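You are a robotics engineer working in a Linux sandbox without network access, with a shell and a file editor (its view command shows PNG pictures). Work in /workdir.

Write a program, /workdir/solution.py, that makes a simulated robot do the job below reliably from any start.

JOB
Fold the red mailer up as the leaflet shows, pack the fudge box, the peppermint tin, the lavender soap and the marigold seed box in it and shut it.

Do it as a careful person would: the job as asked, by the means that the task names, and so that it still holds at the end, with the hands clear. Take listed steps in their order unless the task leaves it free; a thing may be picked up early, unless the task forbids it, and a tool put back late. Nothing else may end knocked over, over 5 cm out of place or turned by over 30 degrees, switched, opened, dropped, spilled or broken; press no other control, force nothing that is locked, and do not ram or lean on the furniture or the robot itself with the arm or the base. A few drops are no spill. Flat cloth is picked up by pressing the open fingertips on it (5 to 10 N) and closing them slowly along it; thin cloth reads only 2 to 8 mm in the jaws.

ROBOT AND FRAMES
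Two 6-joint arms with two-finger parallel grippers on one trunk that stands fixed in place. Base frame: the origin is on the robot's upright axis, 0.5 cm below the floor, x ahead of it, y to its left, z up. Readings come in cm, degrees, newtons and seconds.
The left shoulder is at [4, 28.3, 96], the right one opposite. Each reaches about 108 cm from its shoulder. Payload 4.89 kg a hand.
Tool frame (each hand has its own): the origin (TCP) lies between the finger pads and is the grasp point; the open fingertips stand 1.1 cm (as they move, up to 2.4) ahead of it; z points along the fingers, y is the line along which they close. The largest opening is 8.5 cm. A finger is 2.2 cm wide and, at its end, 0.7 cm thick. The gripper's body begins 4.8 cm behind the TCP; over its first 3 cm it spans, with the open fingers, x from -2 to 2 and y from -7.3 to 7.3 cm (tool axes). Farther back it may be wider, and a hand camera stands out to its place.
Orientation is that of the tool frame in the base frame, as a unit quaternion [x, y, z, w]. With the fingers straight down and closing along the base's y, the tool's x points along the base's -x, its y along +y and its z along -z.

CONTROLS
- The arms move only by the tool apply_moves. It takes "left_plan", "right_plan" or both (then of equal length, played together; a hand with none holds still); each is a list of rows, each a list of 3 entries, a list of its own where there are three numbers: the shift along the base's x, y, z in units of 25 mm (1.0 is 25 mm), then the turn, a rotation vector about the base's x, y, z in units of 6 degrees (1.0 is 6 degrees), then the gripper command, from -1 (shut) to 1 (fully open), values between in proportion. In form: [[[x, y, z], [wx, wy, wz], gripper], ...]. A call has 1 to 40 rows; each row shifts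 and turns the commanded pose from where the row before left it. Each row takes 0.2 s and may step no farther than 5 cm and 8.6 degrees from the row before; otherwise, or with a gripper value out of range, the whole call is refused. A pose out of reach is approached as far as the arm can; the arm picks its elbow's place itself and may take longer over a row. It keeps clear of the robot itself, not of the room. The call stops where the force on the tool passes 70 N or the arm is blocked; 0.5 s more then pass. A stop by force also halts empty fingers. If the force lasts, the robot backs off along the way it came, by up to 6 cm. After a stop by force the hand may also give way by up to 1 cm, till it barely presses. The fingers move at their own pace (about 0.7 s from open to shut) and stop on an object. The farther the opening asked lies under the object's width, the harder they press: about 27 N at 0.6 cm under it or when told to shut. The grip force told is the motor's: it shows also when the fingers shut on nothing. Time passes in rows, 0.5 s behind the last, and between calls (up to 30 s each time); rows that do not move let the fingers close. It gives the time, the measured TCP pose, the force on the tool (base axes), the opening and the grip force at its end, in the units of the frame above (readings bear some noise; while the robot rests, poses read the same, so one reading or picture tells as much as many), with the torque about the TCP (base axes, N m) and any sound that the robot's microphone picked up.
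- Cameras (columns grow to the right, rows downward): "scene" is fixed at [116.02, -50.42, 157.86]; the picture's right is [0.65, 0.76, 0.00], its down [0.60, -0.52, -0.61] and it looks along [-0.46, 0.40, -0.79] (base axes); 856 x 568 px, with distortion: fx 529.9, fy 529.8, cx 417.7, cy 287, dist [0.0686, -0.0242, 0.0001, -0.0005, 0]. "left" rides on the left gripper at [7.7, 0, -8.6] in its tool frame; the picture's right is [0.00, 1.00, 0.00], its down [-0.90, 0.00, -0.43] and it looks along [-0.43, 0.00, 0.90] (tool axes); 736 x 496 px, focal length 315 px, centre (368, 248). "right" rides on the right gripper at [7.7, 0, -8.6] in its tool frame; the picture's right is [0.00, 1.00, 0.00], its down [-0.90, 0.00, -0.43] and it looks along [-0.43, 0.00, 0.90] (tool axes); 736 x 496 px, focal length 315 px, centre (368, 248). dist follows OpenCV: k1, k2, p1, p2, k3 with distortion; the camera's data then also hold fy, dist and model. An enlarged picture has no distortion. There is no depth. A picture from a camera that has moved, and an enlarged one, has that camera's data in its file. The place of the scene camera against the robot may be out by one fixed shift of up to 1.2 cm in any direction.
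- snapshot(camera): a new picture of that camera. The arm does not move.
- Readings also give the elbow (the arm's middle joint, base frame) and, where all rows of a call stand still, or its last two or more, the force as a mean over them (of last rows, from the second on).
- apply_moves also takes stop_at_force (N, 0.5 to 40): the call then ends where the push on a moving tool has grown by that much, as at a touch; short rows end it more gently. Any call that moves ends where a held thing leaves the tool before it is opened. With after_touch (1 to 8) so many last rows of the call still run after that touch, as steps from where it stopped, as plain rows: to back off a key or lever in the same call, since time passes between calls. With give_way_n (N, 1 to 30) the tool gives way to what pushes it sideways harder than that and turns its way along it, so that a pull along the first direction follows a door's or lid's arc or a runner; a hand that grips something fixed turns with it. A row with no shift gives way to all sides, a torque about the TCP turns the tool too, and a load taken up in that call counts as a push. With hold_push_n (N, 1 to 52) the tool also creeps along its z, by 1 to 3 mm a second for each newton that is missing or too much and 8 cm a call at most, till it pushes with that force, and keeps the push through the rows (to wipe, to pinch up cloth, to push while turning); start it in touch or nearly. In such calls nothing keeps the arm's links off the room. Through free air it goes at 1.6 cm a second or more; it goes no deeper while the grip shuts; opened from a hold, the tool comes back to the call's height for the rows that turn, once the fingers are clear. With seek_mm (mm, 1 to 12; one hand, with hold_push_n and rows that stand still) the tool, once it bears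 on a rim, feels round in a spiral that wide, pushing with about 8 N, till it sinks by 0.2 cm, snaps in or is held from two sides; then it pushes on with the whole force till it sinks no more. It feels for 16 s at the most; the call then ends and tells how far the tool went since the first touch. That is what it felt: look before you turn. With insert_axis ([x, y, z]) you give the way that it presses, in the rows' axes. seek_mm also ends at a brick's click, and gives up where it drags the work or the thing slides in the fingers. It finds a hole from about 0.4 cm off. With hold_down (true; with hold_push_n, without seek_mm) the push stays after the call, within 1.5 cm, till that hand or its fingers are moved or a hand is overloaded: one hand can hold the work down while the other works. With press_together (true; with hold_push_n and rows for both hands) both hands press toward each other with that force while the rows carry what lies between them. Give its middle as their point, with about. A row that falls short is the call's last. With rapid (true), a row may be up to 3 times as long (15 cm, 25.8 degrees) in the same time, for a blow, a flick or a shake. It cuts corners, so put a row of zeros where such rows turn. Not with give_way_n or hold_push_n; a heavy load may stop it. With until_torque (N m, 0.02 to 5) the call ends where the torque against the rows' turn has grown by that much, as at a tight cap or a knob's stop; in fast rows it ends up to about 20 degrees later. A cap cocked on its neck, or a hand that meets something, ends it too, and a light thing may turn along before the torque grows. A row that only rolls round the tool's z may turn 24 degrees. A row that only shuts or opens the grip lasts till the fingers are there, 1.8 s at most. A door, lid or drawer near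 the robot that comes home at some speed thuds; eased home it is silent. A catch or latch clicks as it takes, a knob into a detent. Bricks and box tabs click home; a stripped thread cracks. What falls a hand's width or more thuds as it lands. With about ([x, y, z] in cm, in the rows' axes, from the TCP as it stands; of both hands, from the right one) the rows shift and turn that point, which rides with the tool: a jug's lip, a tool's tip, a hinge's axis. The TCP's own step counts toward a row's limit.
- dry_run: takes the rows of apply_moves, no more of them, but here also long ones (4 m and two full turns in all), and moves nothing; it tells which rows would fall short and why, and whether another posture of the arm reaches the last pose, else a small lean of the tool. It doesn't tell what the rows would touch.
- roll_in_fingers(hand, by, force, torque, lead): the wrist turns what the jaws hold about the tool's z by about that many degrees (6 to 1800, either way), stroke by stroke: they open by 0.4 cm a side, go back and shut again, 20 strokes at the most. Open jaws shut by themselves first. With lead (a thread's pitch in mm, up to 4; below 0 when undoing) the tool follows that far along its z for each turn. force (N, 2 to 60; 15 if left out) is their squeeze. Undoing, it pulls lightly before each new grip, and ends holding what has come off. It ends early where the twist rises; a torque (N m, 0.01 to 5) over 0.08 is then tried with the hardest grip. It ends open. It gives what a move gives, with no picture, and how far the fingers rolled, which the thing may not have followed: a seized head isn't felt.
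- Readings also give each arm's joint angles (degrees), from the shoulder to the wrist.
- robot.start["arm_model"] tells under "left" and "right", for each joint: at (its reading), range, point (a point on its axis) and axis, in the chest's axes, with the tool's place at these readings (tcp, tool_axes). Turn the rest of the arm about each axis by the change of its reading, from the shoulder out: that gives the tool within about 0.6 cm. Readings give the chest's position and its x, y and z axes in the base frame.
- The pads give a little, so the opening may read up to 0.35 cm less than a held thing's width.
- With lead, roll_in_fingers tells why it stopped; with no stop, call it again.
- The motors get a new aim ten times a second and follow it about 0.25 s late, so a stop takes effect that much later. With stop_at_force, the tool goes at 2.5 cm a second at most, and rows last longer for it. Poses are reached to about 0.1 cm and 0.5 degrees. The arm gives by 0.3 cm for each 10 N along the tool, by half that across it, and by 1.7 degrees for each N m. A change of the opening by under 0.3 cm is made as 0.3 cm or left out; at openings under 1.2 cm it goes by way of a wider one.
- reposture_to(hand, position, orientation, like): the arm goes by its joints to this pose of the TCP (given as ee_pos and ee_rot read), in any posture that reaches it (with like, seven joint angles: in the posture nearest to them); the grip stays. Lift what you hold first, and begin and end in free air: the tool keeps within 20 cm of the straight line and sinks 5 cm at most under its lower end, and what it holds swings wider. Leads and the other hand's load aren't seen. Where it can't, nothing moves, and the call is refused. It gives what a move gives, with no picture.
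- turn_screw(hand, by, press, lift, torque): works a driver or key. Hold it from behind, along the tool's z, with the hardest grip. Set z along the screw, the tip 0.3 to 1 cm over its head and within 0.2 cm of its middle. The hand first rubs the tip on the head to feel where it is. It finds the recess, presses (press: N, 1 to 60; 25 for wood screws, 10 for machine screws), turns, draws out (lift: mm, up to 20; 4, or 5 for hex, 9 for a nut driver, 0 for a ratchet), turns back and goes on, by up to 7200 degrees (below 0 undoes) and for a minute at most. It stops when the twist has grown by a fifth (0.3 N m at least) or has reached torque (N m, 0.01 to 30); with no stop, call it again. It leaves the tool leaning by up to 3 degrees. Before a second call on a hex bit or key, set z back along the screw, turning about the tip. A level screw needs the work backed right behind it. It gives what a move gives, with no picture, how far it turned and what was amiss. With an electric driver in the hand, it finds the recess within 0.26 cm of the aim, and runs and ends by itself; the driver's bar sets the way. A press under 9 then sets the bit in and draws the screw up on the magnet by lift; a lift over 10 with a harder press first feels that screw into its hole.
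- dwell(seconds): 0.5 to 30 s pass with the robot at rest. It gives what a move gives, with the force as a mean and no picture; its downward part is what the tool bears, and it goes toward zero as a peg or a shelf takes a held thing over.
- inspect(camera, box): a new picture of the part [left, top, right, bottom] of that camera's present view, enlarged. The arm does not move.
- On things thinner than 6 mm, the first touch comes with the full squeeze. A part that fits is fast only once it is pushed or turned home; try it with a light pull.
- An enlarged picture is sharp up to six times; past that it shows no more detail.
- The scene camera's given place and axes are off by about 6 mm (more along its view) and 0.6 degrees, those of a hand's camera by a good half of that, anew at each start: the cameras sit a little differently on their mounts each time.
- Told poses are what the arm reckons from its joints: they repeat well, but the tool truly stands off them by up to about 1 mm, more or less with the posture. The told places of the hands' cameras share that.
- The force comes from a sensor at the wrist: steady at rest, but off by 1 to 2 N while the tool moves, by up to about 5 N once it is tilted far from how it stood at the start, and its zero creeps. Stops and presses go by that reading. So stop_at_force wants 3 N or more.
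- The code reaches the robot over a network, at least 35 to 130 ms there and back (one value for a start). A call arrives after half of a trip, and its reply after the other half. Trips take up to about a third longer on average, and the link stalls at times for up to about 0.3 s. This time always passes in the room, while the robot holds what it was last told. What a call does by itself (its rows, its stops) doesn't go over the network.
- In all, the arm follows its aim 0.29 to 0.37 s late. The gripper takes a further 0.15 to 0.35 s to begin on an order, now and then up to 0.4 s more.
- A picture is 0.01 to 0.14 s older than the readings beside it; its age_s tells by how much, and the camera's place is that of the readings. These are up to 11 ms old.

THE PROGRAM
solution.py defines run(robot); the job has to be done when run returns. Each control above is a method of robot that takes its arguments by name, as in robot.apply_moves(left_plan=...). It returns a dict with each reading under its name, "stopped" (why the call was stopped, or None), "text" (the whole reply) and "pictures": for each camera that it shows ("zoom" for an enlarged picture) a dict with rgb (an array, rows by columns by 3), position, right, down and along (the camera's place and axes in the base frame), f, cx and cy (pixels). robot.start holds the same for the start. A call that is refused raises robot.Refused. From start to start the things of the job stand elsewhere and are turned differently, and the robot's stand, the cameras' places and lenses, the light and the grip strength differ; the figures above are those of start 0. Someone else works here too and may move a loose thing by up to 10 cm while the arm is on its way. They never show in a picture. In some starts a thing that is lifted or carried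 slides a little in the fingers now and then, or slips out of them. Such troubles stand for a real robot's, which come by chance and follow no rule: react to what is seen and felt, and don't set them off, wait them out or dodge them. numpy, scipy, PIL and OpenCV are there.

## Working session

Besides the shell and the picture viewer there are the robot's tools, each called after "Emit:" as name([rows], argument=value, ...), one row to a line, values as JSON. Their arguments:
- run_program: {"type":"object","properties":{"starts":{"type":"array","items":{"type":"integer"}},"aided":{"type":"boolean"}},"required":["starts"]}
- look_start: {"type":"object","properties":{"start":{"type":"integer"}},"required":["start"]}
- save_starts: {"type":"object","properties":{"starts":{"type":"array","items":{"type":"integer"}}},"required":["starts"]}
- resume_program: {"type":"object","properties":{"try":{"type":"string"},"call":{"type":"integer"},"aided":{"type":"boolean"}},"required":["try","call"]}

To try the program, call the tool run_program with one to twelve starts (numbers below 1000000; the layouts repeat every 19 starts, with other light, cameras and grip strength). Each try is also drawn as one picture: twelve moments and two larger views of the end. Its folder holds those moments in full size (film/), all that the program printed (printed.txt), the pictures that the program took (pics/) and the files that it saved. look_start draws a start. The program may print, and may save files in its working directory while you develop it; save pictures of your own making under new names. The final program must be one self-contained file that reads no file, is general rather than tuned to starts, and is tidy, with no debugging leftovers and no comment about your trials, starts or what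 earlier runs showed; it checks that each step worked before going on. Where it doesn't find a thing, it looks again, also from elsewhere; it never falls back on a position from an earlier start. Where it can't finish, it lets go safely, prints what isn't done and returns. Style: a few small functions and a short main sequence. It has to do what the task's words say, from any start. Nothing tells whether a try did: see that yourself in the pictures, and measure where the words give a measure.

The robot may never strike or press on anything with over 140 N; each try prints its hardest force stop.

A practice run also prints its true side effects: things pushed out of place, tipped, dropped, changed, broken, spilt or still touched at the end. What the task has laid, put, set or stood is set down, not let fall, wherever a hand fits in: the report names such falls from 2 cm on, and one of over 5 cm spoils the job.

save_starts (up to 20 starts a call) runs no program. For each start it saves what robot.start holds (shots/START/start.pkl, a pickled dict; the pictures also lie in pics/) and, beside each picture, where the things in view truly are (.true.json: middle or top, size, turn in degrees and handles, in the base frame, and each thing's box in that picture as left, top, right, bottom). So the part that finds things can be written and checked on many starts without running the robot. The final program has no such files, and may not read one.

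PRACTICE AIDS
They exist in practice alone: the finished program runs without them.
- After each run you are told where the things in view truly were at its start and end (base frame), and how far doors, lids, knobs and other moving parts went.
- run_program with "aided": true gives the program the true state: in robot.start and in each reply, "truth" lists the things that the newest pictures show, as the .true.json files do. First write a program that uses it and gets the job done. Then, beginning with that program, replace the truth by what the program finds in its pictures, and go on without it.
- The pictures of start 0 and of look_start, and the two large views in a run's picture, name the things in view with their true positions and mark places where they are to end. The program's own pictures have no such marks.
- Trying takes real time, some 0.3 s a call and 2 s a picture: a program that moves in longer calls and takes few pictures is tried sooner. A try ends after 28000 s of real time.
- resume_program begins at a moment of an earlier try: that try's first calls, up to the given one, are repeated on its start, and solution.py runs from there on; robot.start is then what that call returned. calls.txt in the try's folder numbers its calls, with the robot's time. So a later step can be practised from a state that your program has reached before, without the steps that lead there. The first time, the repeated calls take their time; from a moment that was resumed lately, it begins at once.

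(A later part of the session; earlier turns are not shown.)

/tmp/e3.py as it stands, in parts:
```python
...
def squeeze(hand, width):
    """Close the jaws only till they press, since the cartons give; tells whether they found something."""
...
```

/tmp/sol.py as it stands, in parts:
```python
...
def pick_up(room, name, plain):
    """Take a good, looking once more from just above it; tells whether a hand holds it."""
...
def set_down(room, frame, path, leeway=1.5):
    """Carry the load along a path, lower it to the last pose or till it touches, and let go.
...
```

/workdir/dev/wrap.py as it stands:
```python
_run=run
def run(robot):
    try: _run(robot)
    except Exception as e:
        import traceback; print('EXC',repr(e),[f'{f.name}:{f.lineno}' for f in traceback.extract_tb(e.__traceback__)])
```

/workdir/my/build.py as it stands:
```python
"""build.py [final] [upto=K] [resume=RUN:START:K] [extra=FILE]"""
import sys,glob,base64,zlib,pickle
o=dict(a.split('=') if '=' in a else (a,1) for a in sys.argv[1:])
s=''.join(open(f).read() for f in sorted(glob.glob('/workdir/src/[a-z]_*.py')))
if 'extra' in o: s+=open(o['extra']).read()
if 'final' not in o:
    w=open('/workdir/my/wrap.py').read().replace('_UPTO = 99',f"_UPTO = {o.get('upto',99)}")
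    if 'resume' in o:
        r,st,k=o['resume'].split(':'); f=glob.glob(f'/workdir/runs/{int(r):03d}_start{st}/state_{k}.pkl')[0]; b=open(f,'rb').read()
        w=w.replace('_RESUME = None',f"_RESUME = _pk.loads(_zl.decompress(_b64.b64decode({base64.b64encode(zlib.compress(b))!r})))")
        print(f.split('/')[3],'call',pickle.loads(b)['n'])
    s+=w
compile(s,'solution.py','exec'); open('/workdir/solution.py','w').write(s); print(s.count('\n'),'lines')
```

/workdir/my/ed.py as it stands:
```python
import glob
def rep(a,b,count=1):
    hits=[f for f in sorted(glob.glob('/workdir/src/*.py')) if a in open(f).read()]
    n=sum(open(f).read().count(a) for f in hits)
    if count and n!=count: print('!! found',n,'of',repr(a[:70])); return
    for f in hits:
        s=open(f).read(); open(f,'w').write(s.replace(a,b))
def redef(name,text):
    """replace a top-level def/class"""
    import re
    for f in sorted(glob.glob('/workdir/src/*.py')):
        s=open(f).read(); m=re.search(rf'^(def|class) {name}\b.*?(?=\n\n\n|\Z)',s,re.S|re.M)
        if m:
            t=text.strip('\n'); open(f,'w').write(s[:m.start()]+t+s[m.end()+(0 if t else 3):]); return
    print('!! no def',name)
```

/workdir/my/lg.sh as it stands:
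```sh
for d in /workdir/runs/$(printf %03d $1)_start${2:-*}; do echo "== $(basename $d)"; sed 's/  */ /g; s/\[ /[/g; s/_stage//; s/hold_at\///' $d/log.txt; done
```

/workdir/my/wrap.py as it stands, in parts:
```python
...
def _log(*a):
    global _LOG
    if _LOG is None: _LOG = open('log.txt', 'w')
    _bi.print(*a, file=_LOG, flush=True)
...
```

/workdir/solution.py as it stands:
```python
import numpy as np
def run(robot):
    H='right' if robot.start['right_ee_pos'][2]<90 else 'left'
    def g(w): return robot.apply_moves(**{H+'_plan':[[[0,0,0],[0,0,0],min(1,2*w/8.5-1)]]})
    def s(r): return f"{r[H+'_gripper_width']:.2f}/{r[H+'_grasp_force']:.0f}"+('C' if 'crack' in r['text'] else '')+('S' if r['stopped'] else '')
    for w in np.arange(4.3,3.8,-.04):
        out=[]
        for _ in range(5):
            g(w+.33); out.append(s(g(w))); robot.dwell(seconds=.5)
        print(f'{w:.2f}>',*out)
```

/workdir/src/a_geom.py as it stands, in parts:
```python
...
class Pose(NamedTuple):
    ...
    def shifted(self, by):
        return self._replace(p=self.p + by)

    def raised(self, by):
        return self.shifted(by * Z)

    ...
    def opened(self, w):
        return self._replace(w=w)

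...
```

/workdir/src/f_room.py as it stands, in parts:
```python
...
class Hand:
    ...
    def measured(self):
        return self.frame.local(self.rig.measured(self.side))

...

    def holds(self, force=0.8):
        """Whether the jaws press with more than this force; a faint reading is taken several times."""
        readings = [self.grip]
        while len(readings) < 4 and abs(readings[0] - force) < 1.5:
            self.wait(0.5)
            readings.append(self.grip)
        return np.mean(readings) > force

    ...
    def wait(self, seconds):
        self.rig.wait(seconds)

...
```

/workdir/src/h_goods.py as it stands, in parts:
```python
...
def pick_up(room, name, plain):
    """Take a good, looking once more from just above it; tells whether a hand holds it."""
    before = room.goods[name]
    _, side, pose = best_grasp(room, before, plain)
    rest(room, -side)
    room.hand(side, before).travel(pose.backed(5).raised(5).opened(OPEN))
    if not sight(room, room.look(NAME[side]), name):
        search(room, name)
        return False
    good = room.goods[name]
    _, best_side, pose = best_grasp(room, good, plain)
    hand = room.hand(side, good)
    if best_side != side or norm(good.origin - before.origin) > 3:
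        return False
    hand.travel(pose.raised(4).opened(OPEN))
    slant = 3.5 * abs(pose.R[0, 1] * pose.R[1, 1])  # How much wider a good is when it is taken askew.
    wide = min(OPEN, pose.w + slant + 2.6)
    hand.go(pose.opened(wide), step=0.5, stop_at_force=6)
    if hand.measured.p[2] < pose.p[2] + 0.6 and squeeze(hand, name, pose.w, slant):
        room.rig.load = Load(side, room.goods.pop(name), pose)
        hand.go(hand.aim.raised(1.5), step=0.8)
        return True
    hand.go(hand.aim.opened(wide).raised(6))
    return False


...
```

```bash
cd /workdir && python3 - <<'EOF'
import sys; sys.path.insert(0,'my')
from ed import *
redef('squeeze','''
def squeeze_firmly(hand, width):
    """Close the jaws on a rigid good; tells whether they found it."""
    for under in (0.4, 0.8, 1.2):
        hand.go(hand.aim.opened(width - under))
        hand.wait(1)
        if hand.holds(8):
            return True
    return False


def squeeze_lightly(hand, width):
    """Close the jaws on a carton till they just press; tells whether they found it.

    They are never asked for a full millimetre less than they read, as that would make them drive hard.
    """
    wide, opening = hand.aim, max(hand.aim.w - 1.9, width + 0.7)
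    while opening > width - 0.8:
        hand.go(wide.opened(opening))
        hand.wait(1)
        if hand.holds(1 if hand.measured.w - opening > 0.045 else 2):
            return True
        opening = min(hand.measured.w - 0.07, opening - 0.01)
        hand.go(wide)
    return False
''')
rep('''    if hand.measured.p[2] < pose.p[2] + 0.6 and squeeze(hand, name, pose.w, slant):''','''    squeeze = squeeze_lightly if name in CARTONS else squeeze_firmly
    if hand.measured.p[2] < pose.p[2] + 0.6 and squeeze(hand, pose.w):''')
rep('''    def holds(self, force=0.8):''','''    def holds(self, force=0.5):''')
rep('''abs(readings[0] - force) < 1.5:''','''abs(readings[0] - force) < 0.8:''')
EOF
cat > /tmp/cart.py <<'EOF'

def stages():
    yield "finding the things", survey, {}
    def juggle(room, name):
        for k in range(4):
            if pick_up(room, name, plain=False):
                side, good, pose = room.rig.load
                hand = room.hand(side, good); F=[]
                home = hand.aim
                for d in (vec(0,0,8), vec(4,4,8), vec(-4,-4,8), vec(0,0,1)):
                    hand.go(home.shifted(d)); hand.wait(4); F.append(float(hand.grip))
                _log('  JUG', name[:5], f'{pose.w:.1f} {hand.aim.w:.2f} {hand.measured.w:.2f}', F, set_down(room, good, [pose.raised(1.5), pose]))
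                return
    for name in CARTONS:
        yield "juggle", partial(juggle, name=name), {}
EOF
python3 my/build.py extra=/tmp/cart.py; for d in runs/05[468]_start* runs/04*_start* runs/039*; do [ -f $d/trace.txt ] && echo -n "${d##*start}:$(head -14 $d/trace.txt | grep -o 'w0.0 g[0-9]*' | head -1 | cut -dg -f2) "; done | tr ' ' '\n' | grep ':[0-9]' | sort -nu | tr '\n' ' '
```

```text
1943 lines
0:22 1:21 2:62 3:64 4:54 5:57 6:33 7:21 8:19 9:34 11:63 12:49 13:51 14:23 15:28 16:22 18:26 19:72 20:58 21:27 22:21 23:52 25:18 27:19 28:35 29:41 30:16 32:36 34:25 35:50 36:67 37:35 55:68 
```

Emit:
run_program(starts=[28,32,35,37,29,9,6,15,27,30], aided=true)

```text
start 28: the program ran to its end; ended at 275 s after 158 calls; force stops 0; side effects: none; picture: runs/067_start28/film.png
truly, at the start (base frame, cm): red mailer middle [70.5, -40.2, 74.7], turned -123.0 degrees; fudge box middle [79.7, 3.7, 75.6], turned 54.0 degrees; red mailer inside top [70.8, -40.4, 74.8], turned -123.0 degrees; peppermint tin middle [75.8, -5.4, 75.5], turned -6.0 degrees; lavender soap middle [73.3, -66.4, 75.5], turned -54.0 degrees; marigold seed box middle [71.6, -81.5, 75.4], turned -171.0 degrees; red mailer right front ear middle [56.9, -45.1, 74.7], turned to -0.0 degrees (shut 90.0, open 0.0); red mailer right inner wall middle [59.8, -56.4, 74.7], turned to 0.0 degrees (shut 90.0, open 0.0); red mailer right wall top middle [61.7, -53.6, 74.7], turned to 0.0 degrees (shut 90.0, open 0.0); red mailer right outer wall middle [63.6, -50.7, 74.7], turned to -0.0 degrees (shut 90.0, open 0.0); red mailer front wall middle [63.1, -35.4, 74.7], turned to 0.0 degrees (shut 90.0, open 0.0); red mailer left front ear middle [69.5, -25.9, 74.7], turned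 to -0.0 degrees (shut 90.0, open 0.0); red mailer right back ear middle [71.4, -54.6, 74.7], turned to 0.0 degrees (shut 90.0, open 0.0)
truly, at the end (base frame, cm): red mailer middle [70.5, -40.2, 74.7], turned -123.0 degrees; fudge box middle [85.0, 2.7, 75.6], turned 54.0 degrees; red mailer inside top [70.8, -40.4, 74.8], turned -123.0 degrees; peppermint tin middle [75.8, -5.4, 75.5], turned -6.0 degrees; lavender soap middle [73.3, -66.4, 75.5], turned -54.0 degrees; marigold seed box middle [71.5, -81.3, 75.4], turned -171.0 degrees; red mailer right front ear middle [56.9, -45.1, 74.7], turned to -0.0 degrees (shut 90.0, open 0.0); red mailer right outer wall middle [63.6, -50.7, 74.7], turned to -0.0 degrees (shut 90.0, open 0.0); red mailer right wall top middle [61.7, -53.6, 74.7], turned to -0.0 degrees (shut 90.0, open 0.0); red mailer front wall middle [63.1, -35.4, 74.7], turned to 0.0 degrees (shut 90.0, open 0.0); red mailer right inner wall middle [59.8, -56.4, 74.7], turned to 0.0 degrees (shut 90.0, open 0.0)
truly, parts that move: red mailer right front ear turns from 90 (shut) to 0 (open) degrees: -0 at the start, -0 to -0 on the way, -0 at the end; red mailer right inner wall turns from 90 (shut) to 0 (open) degrees: 0 at the start, 0 to 0 on the way, 0 at the end; red mailer right wall top turns from 90 (shut) to 0 (open) degrees: 0 at the start, 0 to 0 on the way, -0 at the end; red mailer right outer wall turns from 90 (shut) to 0 (open) degrees: -0 at the start, -0 to -0 on the way, -0 at the end; red mailer front wall turns from 90 (shut) to 0 (open) degrees: 0 at the start, 0 to 0 on the way, 0 at the end; red mailer left front ear turns from 90 (shut) to 0 (open) degrees: -0 at the start, -0 to -0 on the way, -0 at the end; red mailer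 right back ear turns from 90 (shut) to 0 (open) degrees: 0 at the start, 0 to 0 on the way, -0 at the end; red mailer back wall turns from 90 (shut) to 0 (open) degrees: -0 at the start, -0 to -0 on the way, -0 at the end

start 32: the program ran to its end; ended at 364 s after 212 calls; force stops 0; side effects: none; picture: runs/067_start32/film.png
truly, at the start (base frame, cm): red mailer middle [62.1, 5.6, 73.7], turned -171.0 degrees; fudge box middle [31.7, -17.3, 74.6], turned 98.0 degrees; red mailer inside top [62.2, 5.2, 73.9], turned -171.0 degrees; peppermint tin middle [41.3, -7.0, 74.4], turned -176.0 degrees; lavender soap middle [87.1, -11.5, 74.5], turned 130.0 degrees; marigold seed box middle [97.3, 0.1, 74.5], turned 81.0 degrees; mailer leaflet middle [71.5, 31.5, 86.9], turned -1.0 degrees; red mailer front wall middle [60.8, 14.3, 73.7], turned to 0.0 degrees (shut 90.0, open 0.0); red mailer tuck flap middle [66.2, -19.8, 73.7], turned to -0.0 degrees (shut 90.0, open 0.0); red mailer left front ear middle [72.1, 16.0, 73.7], turned to -0.0 degrees (shut 90.0, open 0.0); red mailer right front ear middle [49.4, 12.4, 73.7], turned to -0.0 degrees (shut 90.0, open 0.0); red mailer lid middle [64.9, -11.6, 73.7], turned to -0.0 degrees (shut 90.0, open 0.0); red mailer right lid wing middle [54.5, -13.3, 73.7], turned to 0.0 degrees (shut 90.0, open 0.0); red mailer left lid wing middle [75.3, -10.0, 73.7], turned to 0.0 degrees (shut 90.0, open 0.0); red mailer left outer wall middle [74.5, 7.6, 73.7], turned to -0.0 degrees (shut 90.0, open 0.0); red mailer right outer wall middle [49.8, 3.6, 73.7], turned to -0.0 degrees (shut 90.0, open 0.0)
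truly, at the end (base frame, cm): red mailer middle [62.2, 5.6, 73.7], turned -171.0 degrees; fudge box middle [32.6, -8.3, 74.6], turned 98.0 degrees; red mailer inside top [62.2, 5.2, 73.9], turned -171.0 degrees; peppermint tin middle [41.3, -7.0, 74.4], turned -176.0 degrees; lavender soap middle [87.1, -11.5, 74.5], turned 130.0 degrees; marigold seed box middle [97.3, -0.3, 74.5], turned 81.0 degrees; mailer leaflet middle [71.5, 31.5, 86.9], turned -1.0 degrees; note d piano key middle [54.7, 64.5, 74.4], turned -86.0 degrees
truly, parts that move: red mailer front wall turns from 90 (shut) to 0 (open) degrees: 0 at the start, 0 to 0 on the way, 0 at the end; red mailer tuck flap turns from 90 (shut) to 0 (open) degrees: -0 at the start, -0 to -0 on the way, -0 at the end; red mailer left front ear turns from 90 (shut) to 0 (open) degrees: -0 at the start, -0 to -0 on the way, 0 at the end; red mailer right front ear turns from 90 (shut) to 0 (open) degrees: -0 at the start, -0 to -0 on the way, 0 at the end; red mailer lid turns from 90 (shut) to 0 (open) degrees: -0 at the start, -0 to -0 on the way, 0 at the end; red mailer right lid wing turns from 90 (shut) to 0 (open) degrees: 0 at the start, 0 to 0 on the way, 0 at the end; red mailer left lid wing turns from 90 (shut) to 0 (open) degrees: 0 at the start, 0 to 0 on the way, 0 at the end; red mailer left outer wall turns from 90 (shut) to 0 (open) degrees: -0 at the start, -0 to -0 on the way, 0 at the end

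start 35: the program ran to its end; ended at 255 s after 148 calls; force stops 0; side effects: none; picture: runs/067_start35/film.png
truly, at the start (base frame, cm): red mailer middle [65.3, -7.8, 74.0], turned 2.0 degrees; fudge box middle [36.1, -20.1, 74.8], turned -16.0 degrees; red mailer inside top [65.3, -7.4, 74.1], turned 2.0 degrees; peppermint tin middle [43.9, 4.2, 74.7], turned 127.0 degrees; lavender soap middle [105.0, -12.7, 74.8], turned -98.0 degrees; marigold seed box middle [93.5, -3.8, 74.8], turned -144.0 degrees; mailer leaflet middle [69.7, 32.5, 87.1], turned -2.0 degrees; red mailer left front ear middle [54.2, -17.0, 74.0], turned to -0.0 degrees (shut 90.0, open 0.0); red mailer tuck flap middle [64.2, 17.9, 74.0], turned to -0.0 degrees (shut 90.0, open 0.0); red mailer front wall middle [65.7, -16.6, 74.0], turned to 0.0 degrees (shut 90.0, open 0.0); red mailer lid middle [64.6, 9.6, 74.0], turned to -0.0 degrees (shut 90.0, open 0.0); red mailer right lid wing middle [75.1, 10.1, 74.0], turned to 0.0 degrees (shut 90.0, open 0.0); red mailer left outer wall middle [52.8, -8.4, 74.0], turned to -0.0 degrees (shut 90.0, open 0.0); red mailer left wall top middle [49.3, -8.5, 74.0], turned to 0.0 degrees (shut 90.0, open 0.0); red mailer left inner wall middle [45.9, -8.7, 74.0], turned to 0.0 degrees (shut 90.0, open 0.0); red mailer left lid wing middle [54.0, 9.2, 74.0], turned to 0.0 degrees (shut 90.0, open 0.0)
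truly, at the end (base frame, cm): red mailer middle [65.3, -7.8, 74.0], turned 2.0 degrees; fudge box middle [35.8, -20.3, 74.8], turned -17.0 degrees; red mailer inside top [65.3, -7.4, 74.1], turned 2.0 degrees; peppermint tin middle [43.9, 4.2, 74.7], turned 127.0 degrees; lavender soap middle [105.0, -12.7, 74.8], turned -98.0 degrees; marigold seed box middle [93.4, -3.5, 74.8], turned -145.0 degrees; mailer leaflet middle [69.7, 32.5, 87.1], turned -2.0 degrees; brass thumb nut middle [68.9, 56.7, 74.6], turned -180.0 degrees
truly, parts that move: red mailer left front ear turns from 90 (shut) to 0 (open) degrees: -0 at the start, -0 to -0 on the way, -0 at the end; red mailer tuck flap turns from 90 (shut) to 0 (open) degrees: -0 at the start, -0 to -0 on the way, -0 at the end; red mailer front wall turns from 90 (shut) to 0 (open) degrees: 0 at the start, 0 to 0 on the way, -0 at the end; red mailer lid turns from 90 (shut) to 0 (open) degrees: -0 at the start, -0 to -0 on the way, 0 at the end; red mailer right lid wing turns from 90 (shut) to 0 (open) degrees: 0 at the start, 0 to 0 on the way, 0 at the end; red mailer left outer wall turns from 90 (shut) to 0 (open) degrees: -0 at the start, -0 to -0 on the way, -0 at the end; red mailer left wall top turns from 90 (shut) to 0 (open) degrees: 0 at the start, 0 to 0 on the way, 0 at the end; red mailer left inner wall turns from 90 (shut) to 0 (open) degrees: 0 at the start, 0 to 0 on the way, 0 at the end

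start 37: the program ran to its end; ended at 236 s after 139 calls; force stops 0; side effects: none; picture: runs/067_start37/film.png
truly, at the start (base frame, cm): red mailer middle [61.7, -35.9, 74.0], turned -56.0 degrees; fudge box middle [35.1, -15.0, 74.8], turned 168.0 degrees; red mailer inside top [62.1, -35.6, 74.1], turned -56.0 degrees; peppermint tin middle [44.7, 0.7, 74.8], turned 1.0 degrees; lavender soap middle [92.7, -58.3, 74.8], turned 131.0 degrees; marigold seed box middle [90.3, -36.5, 74.7], turned -142.0 degrees; red mailer front wall middle [54.5, -40.8, 74.0], turned to 0.0 degrees (shut 90.0, open 0.0); red mailer left front ear middle [48.1, -31.3, 74.0], turned to -0.0 degrees (shut 90.0, open 0.0); red mailer right front ear middle [61.1, -50.2, 74.0], turned to -0.0 degrees (shut 90.0, open 0.0); red mailer left outer wall middle [54.7, -25.5, 74.0], turned to -0.0 degrees (shut 90.0, open 0.0); red mailer left wall top middle [52.7, -22.7, 74.0], turned to 0.0 degrees (shut 90.0, open 0.0); red mailer left inner wall middle [50.8, -19.8, 74.0], turned to 0.0 degrees (shut 90.0, open 0.0); red mailer left lid wing middle [70.2, -17.3, 74.0], turned to 0.0 degrees (shut 90.0, open 0.0); red mailer left back ear middle [62.4, -21.5, 74.0], turned to 0.0 degrees (shut 90.0, open 0.0); red mailer right outer wall middle [68.8, -46.2, 74.0], turned to -0.0 degrees (shut 90.0, open 0.0); red mailer right wall top middle [70.7, -49.1, 74.0], turned to 0.0 degrees (shut 90.0, open 0.0)
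truly, at the end (base frame, cm): red mailer middle [61.7, -35.9, 74.0], turned -56.0 degrees; fudge box middle [35.2, -14.8, 74.8], turned 168.0 degrees; red mailer inside top [62.1, -35.6, 74.1], turned -56.0 degrees; peppermint tin middle [44.7, 0.7, 74.8], turned 1.0 degrees; lavender soap middle [92.7, -58.3, 74.8], turned 131.0 degrees; marigold seed box middle [90.3, -36.4, 74.7], turned -142.0 degrees; red mailer front wall middle [54.5, -40.8, 74.0], turned to 0.0 degrees (shut 90.0, open 0.0); red mailer right front ear middle [61.1, -50.2, 74.0], turned to -0.0 degrees (shut 90.0, open 0.0); red mailer left front ear middle [48.1, -31.3, 74.0], turned to 0.0 degrees (shut 90.0, open 0.0); red mailer right outer wall middle [68.8, -46.2, 74.0], turned to 0.0 degrees (shut 90.0, open 0.0); red mailer left outer wall middle [54.7, -25.5, 74.0], turned to 0.0 degrees (shut 90.0, open 0.0); red mailer right wall top middle [70.7, -49.1, 74.0], turned to -0.0 degrees (shut 90.0, open 0.0)
truly, parts that move: red mailer front wall turns from 90 (shut) to 0 (open) degrees: 0 at the start, 0 to 0 on the way, 0 at the end; red mailer left front ear turns from 90 (shut) to 0 (open) degrees: -0 at the start, -0 to -0 on the way, 0 at the end; red mailer right front ear turns from 90 (shut) to 0 (open) degrees: -0 at the start, -0 to -0 on the way, -0 at the end; red mailer left outer wall turns from 90 (shut) to 0 (open) degrees: -0 at the start, -0 to -0 on the way, 0 at the end; red mailer left wall top turns from 90 (shut) to 0 (open) degrees: 0 at the start, 0 to 0 on the way, -0 at the end; red mailer left inner wall turns from 90 (shut) to 0 (open) degrees: 0 at the start, 0 to 0 on the way, -0 at the end; red mailer left lid wing turns from 90 (shut) to 0 (open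) degrees: 0 at the start, 0 to 0 on the way, 0 at the end; red mailer left back ear turns from 90 (shut) to 0 (open) degrees: 0 at the start, 0 to 0 on the way, 0 at the end

start 29: the program ran to its end; ended at 263 s after 154 calls; force stops 0; side effects: none; picture: runs/067_start29/film.png
truly, at the start (base frame, cm): red mailer middle [72.3, 3.9, 74.3], turned 18.0 degrees; fudge box middle [39.7, -0.9, 75.2], turned -174.0 degrees; red mailer inside top [72.1, 4.3, 74.5], turned 18.0 degrees; peppermint tin middle [48.1, -7.7, 75.1], turned 82.0 degrees; lavender soap middle [89.6, -4.7, 75.2], turned -150.0 degrees; marigold seed box middle [101.8, 13.1, 75.1], turned 48.0 degrees; red mailer left lid wing middle [56.8, 17.2, 74.3], turned to 0.0 degrees (shut 90.0, open 0.0); red mailer lid middle [66.8, 20.4, 74.3], turned to -0.0 degrees (shut 90.0, open 0.0); red mailer tuck flap middle [64.2, 28.3, 74.3], turned to -0.0 degrees (shut 90.0, open 0.0); red mailer left back ear middle [58.6, 8.5, 74.3], turned to 0.0 degrees (shut 90.0, open 0.0); red mailer back wall middle [69.5, 12.3, 74.3], turned to -0.0 degrees (shut 90.0, open 0.0); mailer leaflet middle [65.7, 44.1, 87.5], turned 2.0 degrees; red mailer right lid wing middle [76.8, 23.8, 74.3], turned to 0.0 degrees (shut 90.0, open 0.0); red mailer left outer wall middle [60.4, -0.1, 74.3], turned to -0.0 degrees (shut 90.0, open 0.0); red mailer left wall top middle [57.1, -1.1, 74.3], turned to 0.0 degrees (shut 90.0, open 0.0); red mailer left inner wall middle [53.8, -2.2, 74.3], turned to 0.0 degrees (shut 90.0, open 0.0)
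truly, at the end (base frame, cm): red mailer middle [72.3, 3.9, 74.3], turned 18.0 degrees; fudge box middle [39.7, -0.7, 75.2], turned -174.0 degrees; red mailer inside top [72.1, 4.3, 74.5], turned 18.0 degrees; peppermint tin middle [48.1, -7.7, 75.1], turned 82.0 degrees; lavender soap middle [89.6, -4.7, 75.2], turned -150.0 degrees; marigold seed box middle [101.8, 13.0, 75.1], turned 47.0 degrees; mailer leaflet middle [65.7, 44.1, 87.5], turned 2.0 degrees; red mailer tuck flap middle [64.2, 28.3, 74.3], turned to -0.0 degrees (shut 90.0, open 0.0)
truly, parts that move: red mailer left lid wing turns from 90 (shut) to 0 (open) degrees: 0 at the start, 0 to 0 on the way, 0 at the end; red mailer lid turns from 90 (shut) to 0 (open) degrees: -0 at the start, -0 to -0 on the way, -0 at the end; red mailer tuck flap turns from 90 (shut) to 0 (open) degrees: -0 at the start, -0 to -0 on the way, -0 at the end; red mailer left back ear turns from 90 (shut) to 0 (open) degrees: 0 at the start, 0 to 0 on the way, 0 at the end; red mailer back wall turns from 90 (shut) to 0 (open) degrees: -0 at the start, -0 to -0 on the way, -0 at the end; red mailer right lid wing turns from 90 (shut) to 0 (open) degrees: 0 at the start, 0 to 0 on the way, 0 at the end; red mailer left outer wall turns from 90 (shut) to 0 (open) degrees: -0 at the start, -0 to -0 on the way, -0 at the end; red mailer left wall top turns from 90 (shut) to 0 (open) degrees: 0 at the start, 0 to 0 on the way, 0 at the end

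start 9: the program ran to its end; ended at 369 s after 220 calls; force stops 0; side effects: none; picture: runs/067_start9/film.png
truly, at the start (base frame, cm): red mailer middle [70.5, -40.2, 74.7], turned -123.0 degrees; fudge box middle [79.7, 3.7, 75.6], turned 54.0 degrees; red mailer inside top [70.8, -40.4, 74.8], turned -123.0 degrees; peppermint tin middle [75.8, -5.4, 75.5], turned -6.0 degrees; lavender soap middle [73.3, -66.4, 75.5], turned -54.0 degrees; marigold seed box middle [71.6, -81.5, 75.4], turned -171.0 degrees; red mailer right inner wall middle [59.8, -56.4, 74.7], turned to 0.0 degrees (shut 90.0, open 0.0); red mailer right wall top middle [61.7, -53.6, 74.7], turned to 0.0 degrees (shut 90.0, open 0.0); red mailer right front ear middle [56.9, -45.1, 74.7], turned to -0.0 degrees (shut 90.0, open 0.0); red mailer right outer wall middle [63.6, -50.7, 74.7], turned to -0.0 degrees (shut 90.0, open 0.0); red mailer right back ear middle [71.4, -54.6, 74.7], turned to 0.0 degrees (shut 90.0, open 0.0); red mailer left front ear middle [69.5, -25.9, 74.7], turned to -0.0 degrees (shut 90.0, open 0.0); red mailer front wall middle [63.1, -35.4, 74.7], turned to 0.0 degrees (shut 90.0, open 0.0)
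truly, at the end (base frame, cm): red mailer middle [70.5, -40.2, 74.7], turned -123.0 degrees; fudge box middle [79.5, 3.9, 75.6], turned 54.0 degrees; red mailer inside top [70.8, -40.4, 74.8], turned -123.0 degrees; peppermint tin middle [75.8, -5.4, 75.5], turned -6.0 degrees; lavender soap middle [73.3, -66.4, 75.5], turned -54.0 degrees; marigold seed box middle [80.7, -84.1, 75.4], turned -172.0 degrees; red mailer right front ear middle [56.9, -45.1, 74.7], turned to -0.0 degrees (shut 90.0, open 0.0); red mailer right outer wall middle [63.6, -50.7, 74.7], turned to -0.0 degrees (shut 90.0, open 0.0); red mailer right wall top middle [61.7, -53.6, 74.7], turned to 0.0 degrees (shut 90.0, open 0.0); red mailer front wall middle [63.1, -35.4, 74.7], turned to 0.0 degrees (shut 90.0, open 0.0); red mailer right inner wall middle [59.8, -56.4, 74.7], turned to 0.0 degrees (shut 90.0, open 0.0)
truly, parts that move: red mailer right inner wall turns from 90 (shut) to 0 (open) degrees: 0 at the start, 0 to 0 on the way, 0 at the end; red mailer right wall top turns from 90 (shut) to 0 (open) degrees: 0 at the start, 0 to 0 on the way, 0 at the end; red mailer right front ear turns from 90 (shut) to 0 (open) degrees: -0 at the start, -0 to -0 on the way, -0 at the end; red mailer right outer wall turns from 90 (shut) to 0 (open) degrees: -0 at the start, -0 to -0 on the way, -0 at the end; red mailer right back ear turns from 90 (shut) to 0 (open) degrees: 0 at the start, 0 to 0 on the way, 0 at the end; red mailer left front ear turns from 90 (shut) to 0 (open) degrees: -0 at the start, -0 to -0 on the way, -0 at the end; red mailer front wall turns from 90 (shut) to 0 (open) degrees: 0 at the start, 0 to 0 on the way, 0 at the end; red mailer back wall turns from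 90 (shut) to 0 (open) degrees: -0 at the start, -0 to -0 on the way, -0 at the end

start 6: the program ran to its end; ended at 260 s after 148 calls; force stops 0; side effects: none; picture: runs/067_start6/film.png
truly, at the start (base frame, cm): red mailer middle [70.0, -5.0, 75.1], turned -19.0 degrees; fudge box middle [45.5, 1.7, 75.9], turned 76.0 degrees; red mailer inside top [70.1, -4.7, 75.2], turned -19.0 degrees; peppermint tin middle [39.9, -15.2, 75.8], turned -154.0 degrees; lavender soap middle [97.3, -1.6, 76.0], turned -21.0 degrees; marigold seed box middle [94.3, 13.2, 75.9], turned 13.0 degrees; mailer leaflet middle [72.7, 34.2, 88.2], turned 4.0 degrees; red mailer left lid wing middle [65.6, 14.9, 75.1], turned to 0.0 degrees (shut 90.0, open 0.0); red mailer tuck flap middle [78.2, 19.3, 75.1], turned to -0.0 degrees (shut 90.0, open 0.0); red mailer left front ear middle [56.3, -9.6, 75.1], turned to -0.0 degrees (shut 90.0, open 0.0); red mailer lid middle [75.6, 11.5, 75.1], turned to -0.0 degrees (shut 90.0, open 0.0); red mailer left back ear middle [61.9, 6.8, 75.1], turned to 0.0 degrees (shut 90.0, open 0.0); red mailer front wall middle [67.2, -13.4, 75.1], turned to 0.0 degrees (shut 90.0, open 0.0); red mailer back wall middle [72.8, 3.3, 75.1], turned to -0.0 degrees (shut 90.0, open 0.0); red mailer left outer wall middle [58.1, -1.1, 75.1], turned to -0.0 degrees (shut 90.0, open 0.0); red mailer left wall top middle [54.8, 0.1, 75.1], turned to 0.0 degrees (shut 90.0, open 0.0)
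truly, at the end (base frame, cm): red mailer middle [70.1, -5.0, 75.1], turned -19.0 degrees; fudge box middle [45.5, 1.7, 75.9], turned 77.0 degrees; red mailer inside top [70.2, -4.7, 75.2], turned -19.0 degrees; peppermint tin middle [39.9, -15.2, 75.8], turned -154.0 degrees; lavender soap middle [97.3, -1.6, 76.0], turned -21.0 degrees; marigold seed box middle [94.4, 13.0, 75.9], turned 13.0 degrees; mailer leaflet middle [72.7, 34.2, 88.2], turned 4.0 degrees; note d piano key middle [53.5, 64.7, 75.7], turned -84.0 degrees
truly, parts that move: red mailer left lid wing turns from 90 (shut) to 0 (open) degrees: 0 at the start, 0 to 0 on the way, 0 at the end; red mailer tuck flap turns from 90 (shut) to 0 (open) degrees: -0 at the start, -0 to -0 on the way, -0 at the end; red mailer left front ear turns from 90 (shut) to 0 (open) degrees: -0 at the start, -0 to -0 on the way, 0 at the end; red mailer lid turns from 90 (shut) to 0 (open) degrees: -0 at the start, -0 to -0 on the way, 0 at the end; red mailer left back ear turns from 90 (shut) to 0 (open) degrees: 0 at the start, 0 to 0 on the way, 0 at the end; red mailer front wall turns from 90 (shut) to 0 (open) degrees: 0 at the start, 0 to 0 on the way, 0 at the end; red mailer back wall turns from 90 (shut) to 0 (open) degrees: -0 at the start, -0 to -0 on the way, -0 at the end; red mailer left outer wall turns from 90 (shut) to 0 (open) degrees: -0 at the start, -0 to -0 on the way, 0 at the end

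start 15: the program ran to its end; ended at 207 s after 115 calls; force stops 0; side effects: none; picture: runs/067_start15/film.png
truly, at the start (base frame, cm): red mailer middle [67.7, -5.6, 73.7], turned -9.0 degrees; fudge box middle [41.2, -14.4, 74.5], turned 69.0 degrees; red mailer inside top [67.8, -5.2, 73.8], turned -9.0 degrees; peppermint tin middle [40.9, 14.2, 74.4], turned 110.0 degrees; lavender soap middle [102.8, 0.6, 74.5], turned -70.0 degrees; marigold seed box middle [95.5, 11.9, 74.4], turned 49.0 degrees; mailer leaflet middle [68.4, 38.2, 86.8], turned 4.0 degrees; red mailer tuck flap middle [71.6, 19.8, 73.7], turned to -0.0 degrees (shut 90.0, open 0.0); red mailer front wall middle [66.4, -14.2, 73.7], turned to 0.0 degrees (shut 90.0, open 0.0); red mailer left front ear middle [55.0, -12.4, 73.7], turned to -0.0 degrees (shut 90.0, open 0.0); red mailer lid middle [70.3, 11.7, 73.7], turned to -0.0 degrees (shut 90.0, open 0.0); red mailer right front ear middle [77.7, -15.9, 73.7], turned to -0.0 degrees (shut 90.0, open 0.0); red mailer left lid wing middle [59.9, 13.3, 73.7], turned to 0.0 degrees (shut 90.0, open 0.0); red mailer right lid wing middle [80.7, 10.1, 73.7], turned to 0.0 degrees (shut 90.0, open 0.0); red mailer left outer wall middle [55.3, -3.7, 73.7], turned to -0.0 degrees (shut 90.0, open 0.0); red mailer left wall top middle [51.9, -3.2, 73.7], turned to 0.0 degrees (shut 90.0, open 0.0)
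truly, at the end (base frame, cm): red mailer middle [67.7, -5.5, 73.7], turned -9.0 degrees; fudge box middle [41.1, -14.3, 74.5], turned 69.0 degrees; red mailer inside top [67.8, -5.2, 73.8], turned -9.0 degrees; peppermint tin middle [40.9, 14.2, 74.4], turned 110.0 degrees; lavender soap middle [102.8, 0.6, 74.5], turned -70.0 degrees; marigold seed box middle [95.4, 11.9, 74.4], turned 48.0 degrees; mailer leaflet middle [68.4, 38.2, 86.8], turned 4.0 degrees
truly, parts that move: red mailer tuck flap turns from 90 (shut) to 0 (open) degrees: -0 at the start, -0 to -0 on the way, -0 at the end; red mailer front wall turns from 90 (shut) to 0 (open) degrees: 0 at the start, 0 to 0 on the way, 0 at the end; red mailer left front ear turns from 90 (shut) to 0 (open) degrees: -0 at the start, -0 to -0 on the way, 0 at the end; red mailer lid turns from 90 (shut) to 0 (open) degrees: -0 at the start, -0 to -0 on the way, 0 at the end; red mailer right front ear turns from 90 (shut) to 0 (open) degrees: -0 at the start, -0 to -0 on the way, 0 at the end; red mailer left lid wing turns from 90 (shut) to 0 (open) degrees: 0 at the start, 0 to 0 on the way, 0 at the end; red mailer right lid wing turns from 90 (shut) to 0 (open) degrees: 0 at the start, 0 to 0 on the way, 0 at the end; red mailer left outer wall turns from 90 (shut) to 0 (open) degrees: -0 at the start, -0 to -0 on the way, 0 at the end

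start 27: the program ran to its end; ended at 269 s after 157 calls; force stops 0; side effects: none; picture: runs/067_start27/film.png
truly, at the start (base frame, cm): red mailer middle [68.8, -9.1, 75.1], turned 20.0 degrees; fudge box middle [26.8, -10.3, 76.0], turned 65.0 degrees; red mailer inside top [68.6, -8.7, 75.3], turned 20.0 degrees; peppermint tin middle [35.1, 2.4, 75.9], turned -82.0 degrees; lavender soap middle [97.8, -12.0, 76.0], turned 101.0 degrees; marigold seed box middle [90.7, -20.8, 75.8], turned 28.0 degrees; mailer leaflet middle [64.0, 32.9, 88.2], turned -1.0 degrees; red mailer tuck flap middle [59.8, 15.0, 75.1], turned to -0.0 degrees (shut 90.0, open 0.0); red mailer lid middle [62.7, 7.3, 75.1], turned to -0.0 degrees (shut 90.0, open 0.0); red mailer right lid wing middle [72.5, 11.0, 75.1], turned to 0.0 degrees (shut 90.0, open 0.0); red mailer left lid wing middle [52.8, 3.6, 75.1], turned to 0.0 degrees (shut 90.0, open 0.0); red mailer left front ear middle [61.1, -21.2, 75.1], turned to -0.0 degrees (shut 90.0, open 0.0); red mailer back wall middle [65.7, -0.8, 75.1], turned to -0.0 degrees (shut 90.0, open 0.0); red mailer front wall middle [71.9, -17.3, 75.1], turned to 0.0 degrees (shut 90.0, open 0.0); red mailer right back ear middle [76.5, 3.1, 75.1], turned to 0.0 degrees (shut 90.0, open 0.0); red mailer left back ear middle [55.0, -5.0, 75.1], turned to 0.0 degrees (shut 90.0, open 0.0)
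truly, at the end (base frame, cm): red mailer middle [68.8, -9.1, 75.1], turned 20.0 degrees; fudge box middle [26.7, -10.2, 76.0], turned 66.0 degrees; red mailer inside top [68.7, -8.7, 75.3], turned 20.0 degrees; peppermint tin middle [35.1, 2.4, 75.9], turned -82.0 degrees; lavender soap middle [97.8, -12.0, 76.0], turned 101.0 degrees; marigold seed box middle [90.7, -20.6, 75.8], turned 28.0 degrees; mailer leaflet middle [64.0, 32.9, 88.2], turned -1.0 degrees
truly, parts that move: red mailer tuck flap turns from 90 (shut) to 0 (open) degrees: -0 at the start, -0 to -0 on the way, -0 at the end; red mailer lid turns from 90 (shut) to 0 (open) degrees: -0 at the start, -0 to -0 on the way, 0 at the end; red mailer right lid wing turns from 90 (shut) to 0 (open) degrees: 0 at the start, 0 to 0 on the way, 0 at the end; red mailer left lid wing turns from 90 (shut) to 0 (open) degrees: 0 at the start, 0 to 0 on the way, 0 at the end; red mailer left front ear turns from 90 (shut) to 0 (open) degrees: -0 at the start, -0 to -0 on the way, 0 at the end; red mailer back wall turns from 90 (shut) to 0 (open) degrees: -0 at the start, -0 to -0 on the way, -0 at the end; red mailer front wall turns from 90 (shut) to 0 (open) degrees: 0 at the start, 0 to 0 on the way, 0 at the end; red mailer right back ear turns from 90 (shut) to 0 (open) degrees: 0 at the start, 0 to 0 on the way, 0 at the end

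start 30: the program ran to its end; ended at 245 s after 139 calls; force stops 0; side effects: none; picture: runs/067_start30/film.png
truly, at the start (base frame, cm): red mailer middle [71.0, -7.5, 74.3], turned -12.0 degrees; fudge box middle [30.1, -8.2, 75.1], turned 38.0 degrees; red mailer inside top [71.1, -7.1, 74.4], turned -12.0 degrees; peppermint tin middle [43.5, -15.7, 75.0], turned 93.0 degrees; lavender soap middle [105.2, -6.6, 75.2], turned 12.0 degrees; marigold seed box middle [92.7, 10.8, 75.1], turned 132.0 degrees; mailer leaflet middle [67.2, 34.8, 87.4], turned 1.0 degrees; red mailer left lid wing middle [64.4, 11.8, 74.3], turned to 0.0 degrees (shut 90.0, open 0.0); red mailer tuck flap middle [76.4, 17.6, 74.3], turned to -0.0 degrees (shut 90.0, open 0.0); red mailer lid middle [74.6, 9.5, 74.3], turned to -0.0 degrees (shut 90.0, open 0.0); red mailer left back ear middle [61.6, 3.3, 74.3], turned to 0.0 degrees (shut 90.0, open 0.0); red mailer front wall middle [69.1, -16.1, 74.3], turned to 0.0 degrees (shut 90.0, open 0.0); red mailer left front ear middle [57.9, -13.6, 74.3], turned to -0.0 degrees (shut 90.0, open 0.0); red mailer right front ear middle [80.4, -18.4, 74.3], turned to -0.0 degrees (shut 90.0, open 0.0); red mailer back wall middle [72.8, 1.1, 74.3], turned to -0.0 degrees (shut 90.0, open 0.0); red mailer left wall top middle [55.3, -4.2, 74.3], turned to 0.0 degrees (shut 90.0, open 0.0)
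truly, at the end (base frame, cm): red mailer middle [71.0, -7.5, 74.3], turned -12.0 degrees; fudge box middle [30.1, -8.1, 75.1], turned 38.0 degrees; red mailer inside top [71.1, -7.1, 74.4], turned -12.0 degrees; peppermint tin middle [43.5, -15.7, 75.0], turned 93.0 degrees; lavender soap middle [105.2, -6.6, 75.2], turned 12.0 degrees; marigold seed box middle [92.8, 10.7, 75.1], turned 132.0 degrees; mailer leaflet middle [67.2, 34.8, 87.4], turned 1.0 degrees
truly, parts that move: red mailer left lid wing turns from 90 (shut) to 0 (open) degrees: 0 at the start, 0 to 0 on the way, 0 at the end; red mailer tuck flap turns from 90 (shut) to 0 (open) degrees: -0 at the start, -0 to -0 on the way, -0 at the end; red mailer lid turns from 90 (shut) to 0 (open) degrees: -0 at the start, -0 to -0 on the way, 0 at the end; red mailer left back ear turns from 90 (shut) to 0 (open) degrees: 0 at the start, 0 to 0 on the way, 0 at the end; red mailer front wall turns from 90 (shut) to 0 (open) degrees: 0 at the start, 0 to 0 on the way, 0 at the end; red mailer left front ear turns from 90 (shut) to 0 (open) degrees: -0 at the start, -0 to -0 on the way, 0 at the end; red mailer right front ear turns from 90 (shut) to 0 (open) degrees: -0 at the start, -0 to -0 on the way, 0 at the end; red mailer back wall turns from 90 (shut) to 0 (open) degrees: -0 at the start, -0 to -0 on the way, -0 at the end
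```

```bash
cd /workdir && grep -E 'JUG|crack|EXC|TROUBLE|STOP' runs/067_start*/log.txt | sed 's/runs.067_start//; s/.log.txt//' | cut -c1-160
```

```text
15:  JUG fudge 3.6 3.92 4.00 [2.6, 2.4, 2.4, 2.2] True
15:  JUG marig 3.5 3.76 3.81 [1.2, 1.8, 1.7, 1.3] True
27:  JUG fudge 4.1 4.22 4.29 [1.9, 2.6, 1.3, 1.8] True
27:  JUG marig 4.0 3.96 4.03 [2.1, 1.9, 2.0, 1.3] True
28:  JUG fudge 4.1 4.11 4.15 [2.3, 2.4, 3.1, 2.4] True
28:  JUG marig 3.8 3.77 3.84 [2.2, 2.5, 3.2, 2.9] True
29:  JUG fudge 4.3 4.32 4.36 [2.7, 2.4, 2.1, 2.6] True
29:  JUG marig 5.8 5.84 5.88 [2.6, 2.3, 2.5, 1.8] True
30:  JUG fudge 4.2 4.40 4.45 [1.8, 1.5, 1.1, 1.4] True
30:  JUG marig 5.7 5.80 5.85 [1.6, 1.3, 1.2, 1.2] True
32:  JUG fudge 4.2 4.33 4.35 [2.2, 2.4, 2.4, 1.6] True
32:  JUG marig 5.8 5.97 6.00 [2.5, 2.2, 1.7, 1.4] True
35:  JUG fudge 3.9 3.93 4.00 [1.0, 0.8, 0.7, 0.9] True
35:  JUG marig 3.8 3.73 3.80 [3.1, 3.0, 2.4, 3.3] True
37:  JUG fudge 4.2 4.30 4.33 [2.4, 2.7, 2.5, 2.4] True
37:  JUG marig 3.8 3.77 3.81 [2.0, 2.3, 1.9, 2.2] True
6:  JUG fudge 4.1 4.08 4.15 [3.2, 2.9, 2.8, 2.6] True
6:  JUG marig 4.2 4.08 4.15 [3.4, 2.7, 3.9, 3.3] True
9:  JUG fudge 4.2 4.08 4.15 [2.3, 2.5, 3.1, 3.0] True
9:  JUG marig 3.7 3.77 3.81 [2.2, 1.5, 3.1, 2.6] True
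```

```bash
cd /workdir && cat src/a_geom.py; sh my/lg.sh 58 28 | head -50 | cut -c1-170
```

```text
"""Fold the red mailer, pack the four goods in it and shut it.

Lengths are in cm and angles in degrees.  The mailer's frame has its origin on
the table under the middle of its floor, x to its right and y towards its lid.
A side is +1 for right and -1 for left, of the robot as well as of the mailer.
"""
import re
from contextlib import suppress
from functools import partial
from itertools import product
from typing import NamedTuple

import cv2
import numpy as np
from scipy import ndimage
from scipy.optimize import least_squares
from scipy.spatial import cKDTree
from scipy.spatial.transform import Rotation

X, Y, Z = np.eye(3)
SIDES = (1, -1)
NAME = {1: "right", -1: "left"}
OPEN = 8.5


class Trouble(Exception):
    """A step did not work."""


# ---------------------------------------------------------------- geometry

def vec(x, y, z=0.0):
    return np.array([x, y, z], float)


def norm(v):
    return np.linalg.norm(v, axis=-1)


def cos(angle):
    return np.cos(np.radians(angle))


def sin(angle):
    return np.sin(np.radians(angle))


def heading(angle):
    return vec(cos(angle), sin(angle))


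def bearing(v):
    return np.degrees(np.arctan2(v[1], v[0]))


def wrap(angle):
    return (angle + 180) % 360 - 180


def rot(axis, angle=1.0):
    return cv2.Rodrigues(np.radians(angle * axis))[0]


def grid(*axes):
    return np.stack(np.meshgrid(*axes, indexing="ij"), -1).reshape(-1, len(axes)).astype(float)


def shortfall(margin):
    """Cost of the margins that are below zero."""
    return np.minimum(margin, 0) ** 2


class Pose(NamedTuple):
    """Place, orientation and opening of a gripper."""
    p: np.ndarray
    R: np.ndarray
    w: float

    def shifted(self, by):
        return self._replace(p=self.p + by)

    def raised(self, by):
        return self.shifted(by * Z)

    def backed(self, by):
        return self.shifted(-by * self.R[:, 2])

    def opened(self, w):
        return self._replace(w=w)

    def swung(self, pivot, axis, angle):
        turn = rot(axis, angle)
        return Pose(pivot + turn @ (self.p - pivot), turn @ self.R, self.w)


def stacked(poses):
    """Many poses as one Pose of arrays."""
    return Pose(*(np.array(field, float) for field in zip(*poses)))


class Frame:
    """A frame that lies on the table."""

    def __init__(self, origin, yaw):
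        self.origin, self.yaw = np.array(origin, float), yaw

    @property
    def axes(self):
        return rot(Z, self.yaw)

    def outward(self, points):
        return points @ self.axes.T + self.origin

    def inward(self, points):
        return (points - self.origin) @ self.axes

    def world(self, pose):
        return Pose(self.outward(pose.p), self.axes @ pose.R, pose.w)

    def local(self, pose):
        return Pose(self.inward(pose.p), self.axes.T @ pose.R, pose.w)


def tool(camera, lean=vec(0, 0)):
    """Fingers down with the camera on the given side, then the wrist leaned over by `lean`."""
    return rot(np.cross(Z, lean)) @ np.column_stack([camera, np.cross(-Z, camera), -Z])


def tip_ahead(w):
    """How far the fingertips stand ahead of the TCP at an opening."""
    return np.sqrt(5.75 ** 2 - (w / 2 - 0.57) ** 2) - 3.3


def tip(point, R, w=0.0, edge=vec(0, 0), finger=vec(0, 0), back=0.0):
    """The pose that puts the fingertips at a point.

    `finger` picks the finger and `edge` the edge of its pad that lie in these
    directions; `back` moves the spot from the pad towards the finger's back.
    """
    spot = vec(1.1 * np.sign(edge @ R[:, 0]), (w / 2 + back) * np.sign(finger @ R[:, 1]), tip_ahead(w))
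    return Pose(point - R @ spot, R, w)


def subdivide(start, path, step, turn):
    """The path from `start` on, in steps no longer than `step` and `turn`."""
    steps = []
    for end in path:
        shift, twist = end.p - start.p, Rotation.from_matrix(end.R @ start.R.T).as_rotvec(degrees=True)
        count = max(1, int(np.ceil(max(norm(shift) / step, norm(twist) / turn))))
        steps += [Pose(start.p + shift * k / count, rot(twist, k / count) @ start.R, end.w)
                  for k in range(1, count + 1)]
        start = end
    return steps


# ---------------------------------------------------------------- the arms

def arm_base(side):
    return vec(6, -42 * side, 96)


def solve_arm(side, pose):
    """Elbow, forearm's end and both wrist points, and the room left to the arm's limits in cm."""
    def dot(a, b):
        return (a * b).sum(-1)

    mirror = vec(1, side, 1)
    x, z = pose.R[..., 0] * mirror, pose.R[..., 2] * mirror
    wrist = (pose.p - arm_base(side)) * mirror - 24.2 * z
    pan = np.arctan2(wrist[..., 1], wrist[..., 0]) - np.arcsin(np.minimum(1, 13.4 / norm(wrist[..., :2])))
    out = np.stack([np.cos(pan), np.sin(pan), 0 * pan], -1)
    across = np.cross(Z, out)
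    link = np.cross(z, across)
    link /= norm(link)[..., None] + 1e-9
    knuckle = wrist - 10 * link
    span = np.hypot(dot(knuckle, out), knuckle[..., 2])
    bend = np.arccos(np.clip((span ** 2 - 42.5 ** 2 - 39.2 ** 2) / (2 * 42.5 * 39.2), -1, 1))
    lift = (np.arctan2(dot(knuckle, out), knuckle[..., 2])
            - np.arctan2(39.2 * np.sin(bend), 42.5 + 39.2 * np.cos(bend)))
    pitch = np.degrees(lift + bend + np.arctan2(link[..., 2], dot(link, out)))
    swing = np.degrees(np.arcsin(np.clip(dot(z, across), -1, 1)))
    roll = np.degrees(np.arctan2(dot(np.cross(x, link), z), -dot(link, x)))
    elbow = 42.5 * (np.sin(lift)[..., None] * out + np.cos(lift)[..., None] * Z)
    spare = np.min([81.7 - span, span - 15, (268 - pitch) / 3, (pitch + 60) / 3,
                    (80 - abs(swing)) / 3, (172 - abs(roll)) / 3], 0)
    points = (elbow, knuckle - 12.7 * across, knuckle, wrist)
    return [p * mirror + arm_base(side) for p in points], spare


def trunk_gap(points):
    """How far these points are from the plate that carries the arms, and from the mast on it."""
    return np.minimum(norm(np.maximum(points[..., ::2] - [17, 80], 0)), norm(points[..., :2] - [-7, 0]) - 3)


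def arm_balls(side, pose):
    """Centres and radii of balls that cover arm and hand, and the room left to the arm's limits."""
    (elbow, end, knuckle, wrist), spare = solve_arm(side, pose)
    balls = [(elbow + (end - elbow) * part, 5) for part in np.linspace(0, 1, 6)]
    balls += [((end + knuckle) / 2, 4.5), (knuckle, 6), (wrist, 6)]
    w, ahead = pose.w, tip_ahead(pose.w)
    hand = [(0, 0, -17, 4.2), (0, 0, -13, 4.2), (0, 0, -9.5, 4), (8.3, 0, -9.8, 2.2), (5, 0, -10, 1.7),
            (-4.5, 0, -9, 1.9)]
    for k in SIDES:
        hand += [(0, k * (w / 2 + 0.35), ahead - 0.9, 0.9), (0, k * (w / 2 + 1), ahead - 3.2, 1.4),
                 (0, k * (w / 3 + 2.4), -3.5, 1.9), (0, k * (w / 8 + 4.3), -6.2, 2.1)]
    for *place, radius in hand:
        balls.append((pose.p + sum(pose.R[..., k] * np.asarray(place[k])[..., None] for k in range(3)), radius))
    centres, radii = np.stack([centre for centre, _ in balls], -2), np.array([radius for _, radius in balls])
    return centres, radii, np.minimum(spare, 2 * (trunk_gap(centres) - radii).min(-1))


def hides(side, pose, eye, rays):
    """Which of the rays from an eye run into an arm."""
    centres, radii, _ = arm_balls(side, pose)
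    centres = np.vstack([np.linspace(arm_base(side), centres[0], 6) + 7 * side * Y, centres]) - eye
    tangents = np.sqrt(np.maximum(norm(centres) ** 2 - (1.3 * np.r_[[9] * 6, radii]) ** 2, 0))
    return (rays / norm(rays)[..., None] @ centres.T > tangents)[..., norm(centres) > 2.5].any(-1)


def arm_gap(poses):
    """The distance between the two arms."""
    (right, radii, _), (left, _, _) = (arm_balls(side, poses[side]) for side in SIDES)
    return (norm(right[..., None, :] - left[..., None, :, :]) - radii - radii[:, None]).min((-2, -1))


== 058_start28
#0 finding the things call 0 t=0
 loc 12 p6 feel_table 0.1 n597 e[0 3 1] 1 
 sight p6 fudge True [79.7 3.4] 57 e[3. 2.] -3 ds[-0.4 -0.6 -0.3] tilt0
 sight p6 peppe True [75.6 -5.4] 175 e[-2. 0.] -1 ds[-0.2 -0.6 -0. ] tilt0
 sight p6 laven True [73.1 -66. ] 125 e[-5. 0.] 1 ds[-0.2 -0.3 -0.2] tilt0
 sight p6 marig True [71.3 -81.1] 188 e[-2. 4.] 1 ds[-0.1 0.1 0.2] tilt0
#1 the front wall call 17 t=32
 place 22 [74.3 -6.1] -34
 place 21 [70.3 -30.1] -124
 place 48 [70.3 -18.1] -34
 place 21 [70.3 -30.1] -124
 sight p7 peppe True [75.7 -5.1] 173 e[-2. 2.] 1 ds[-0.7 -0.2 0. ] tilt0
 loc 41 p10 push_blank 0.0 n288 e[0 3 1] 1 
 loc 47 p13 push_blank/push_along 0.5 n210 e[0 3 1] -0 
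 loc 51 p16 push_blank/push_along 0.3 n216 e[0 2 1] 0 
 loc 55 p19 push_blank/push_along 0.3 n195 e[-1 3 1] 0 
 place 13 [70.3 -30.2] -124
 TROUBLE 68 an arm was held up: out of reach ['front', 'calibrate', 'travel', 'move']
PRINT Stopped because an arm was held up: out of reach. Not done: the front wall, the back wall, the left ears, the right ears, raising the right side, raising the left s
END 76 t=142 
```

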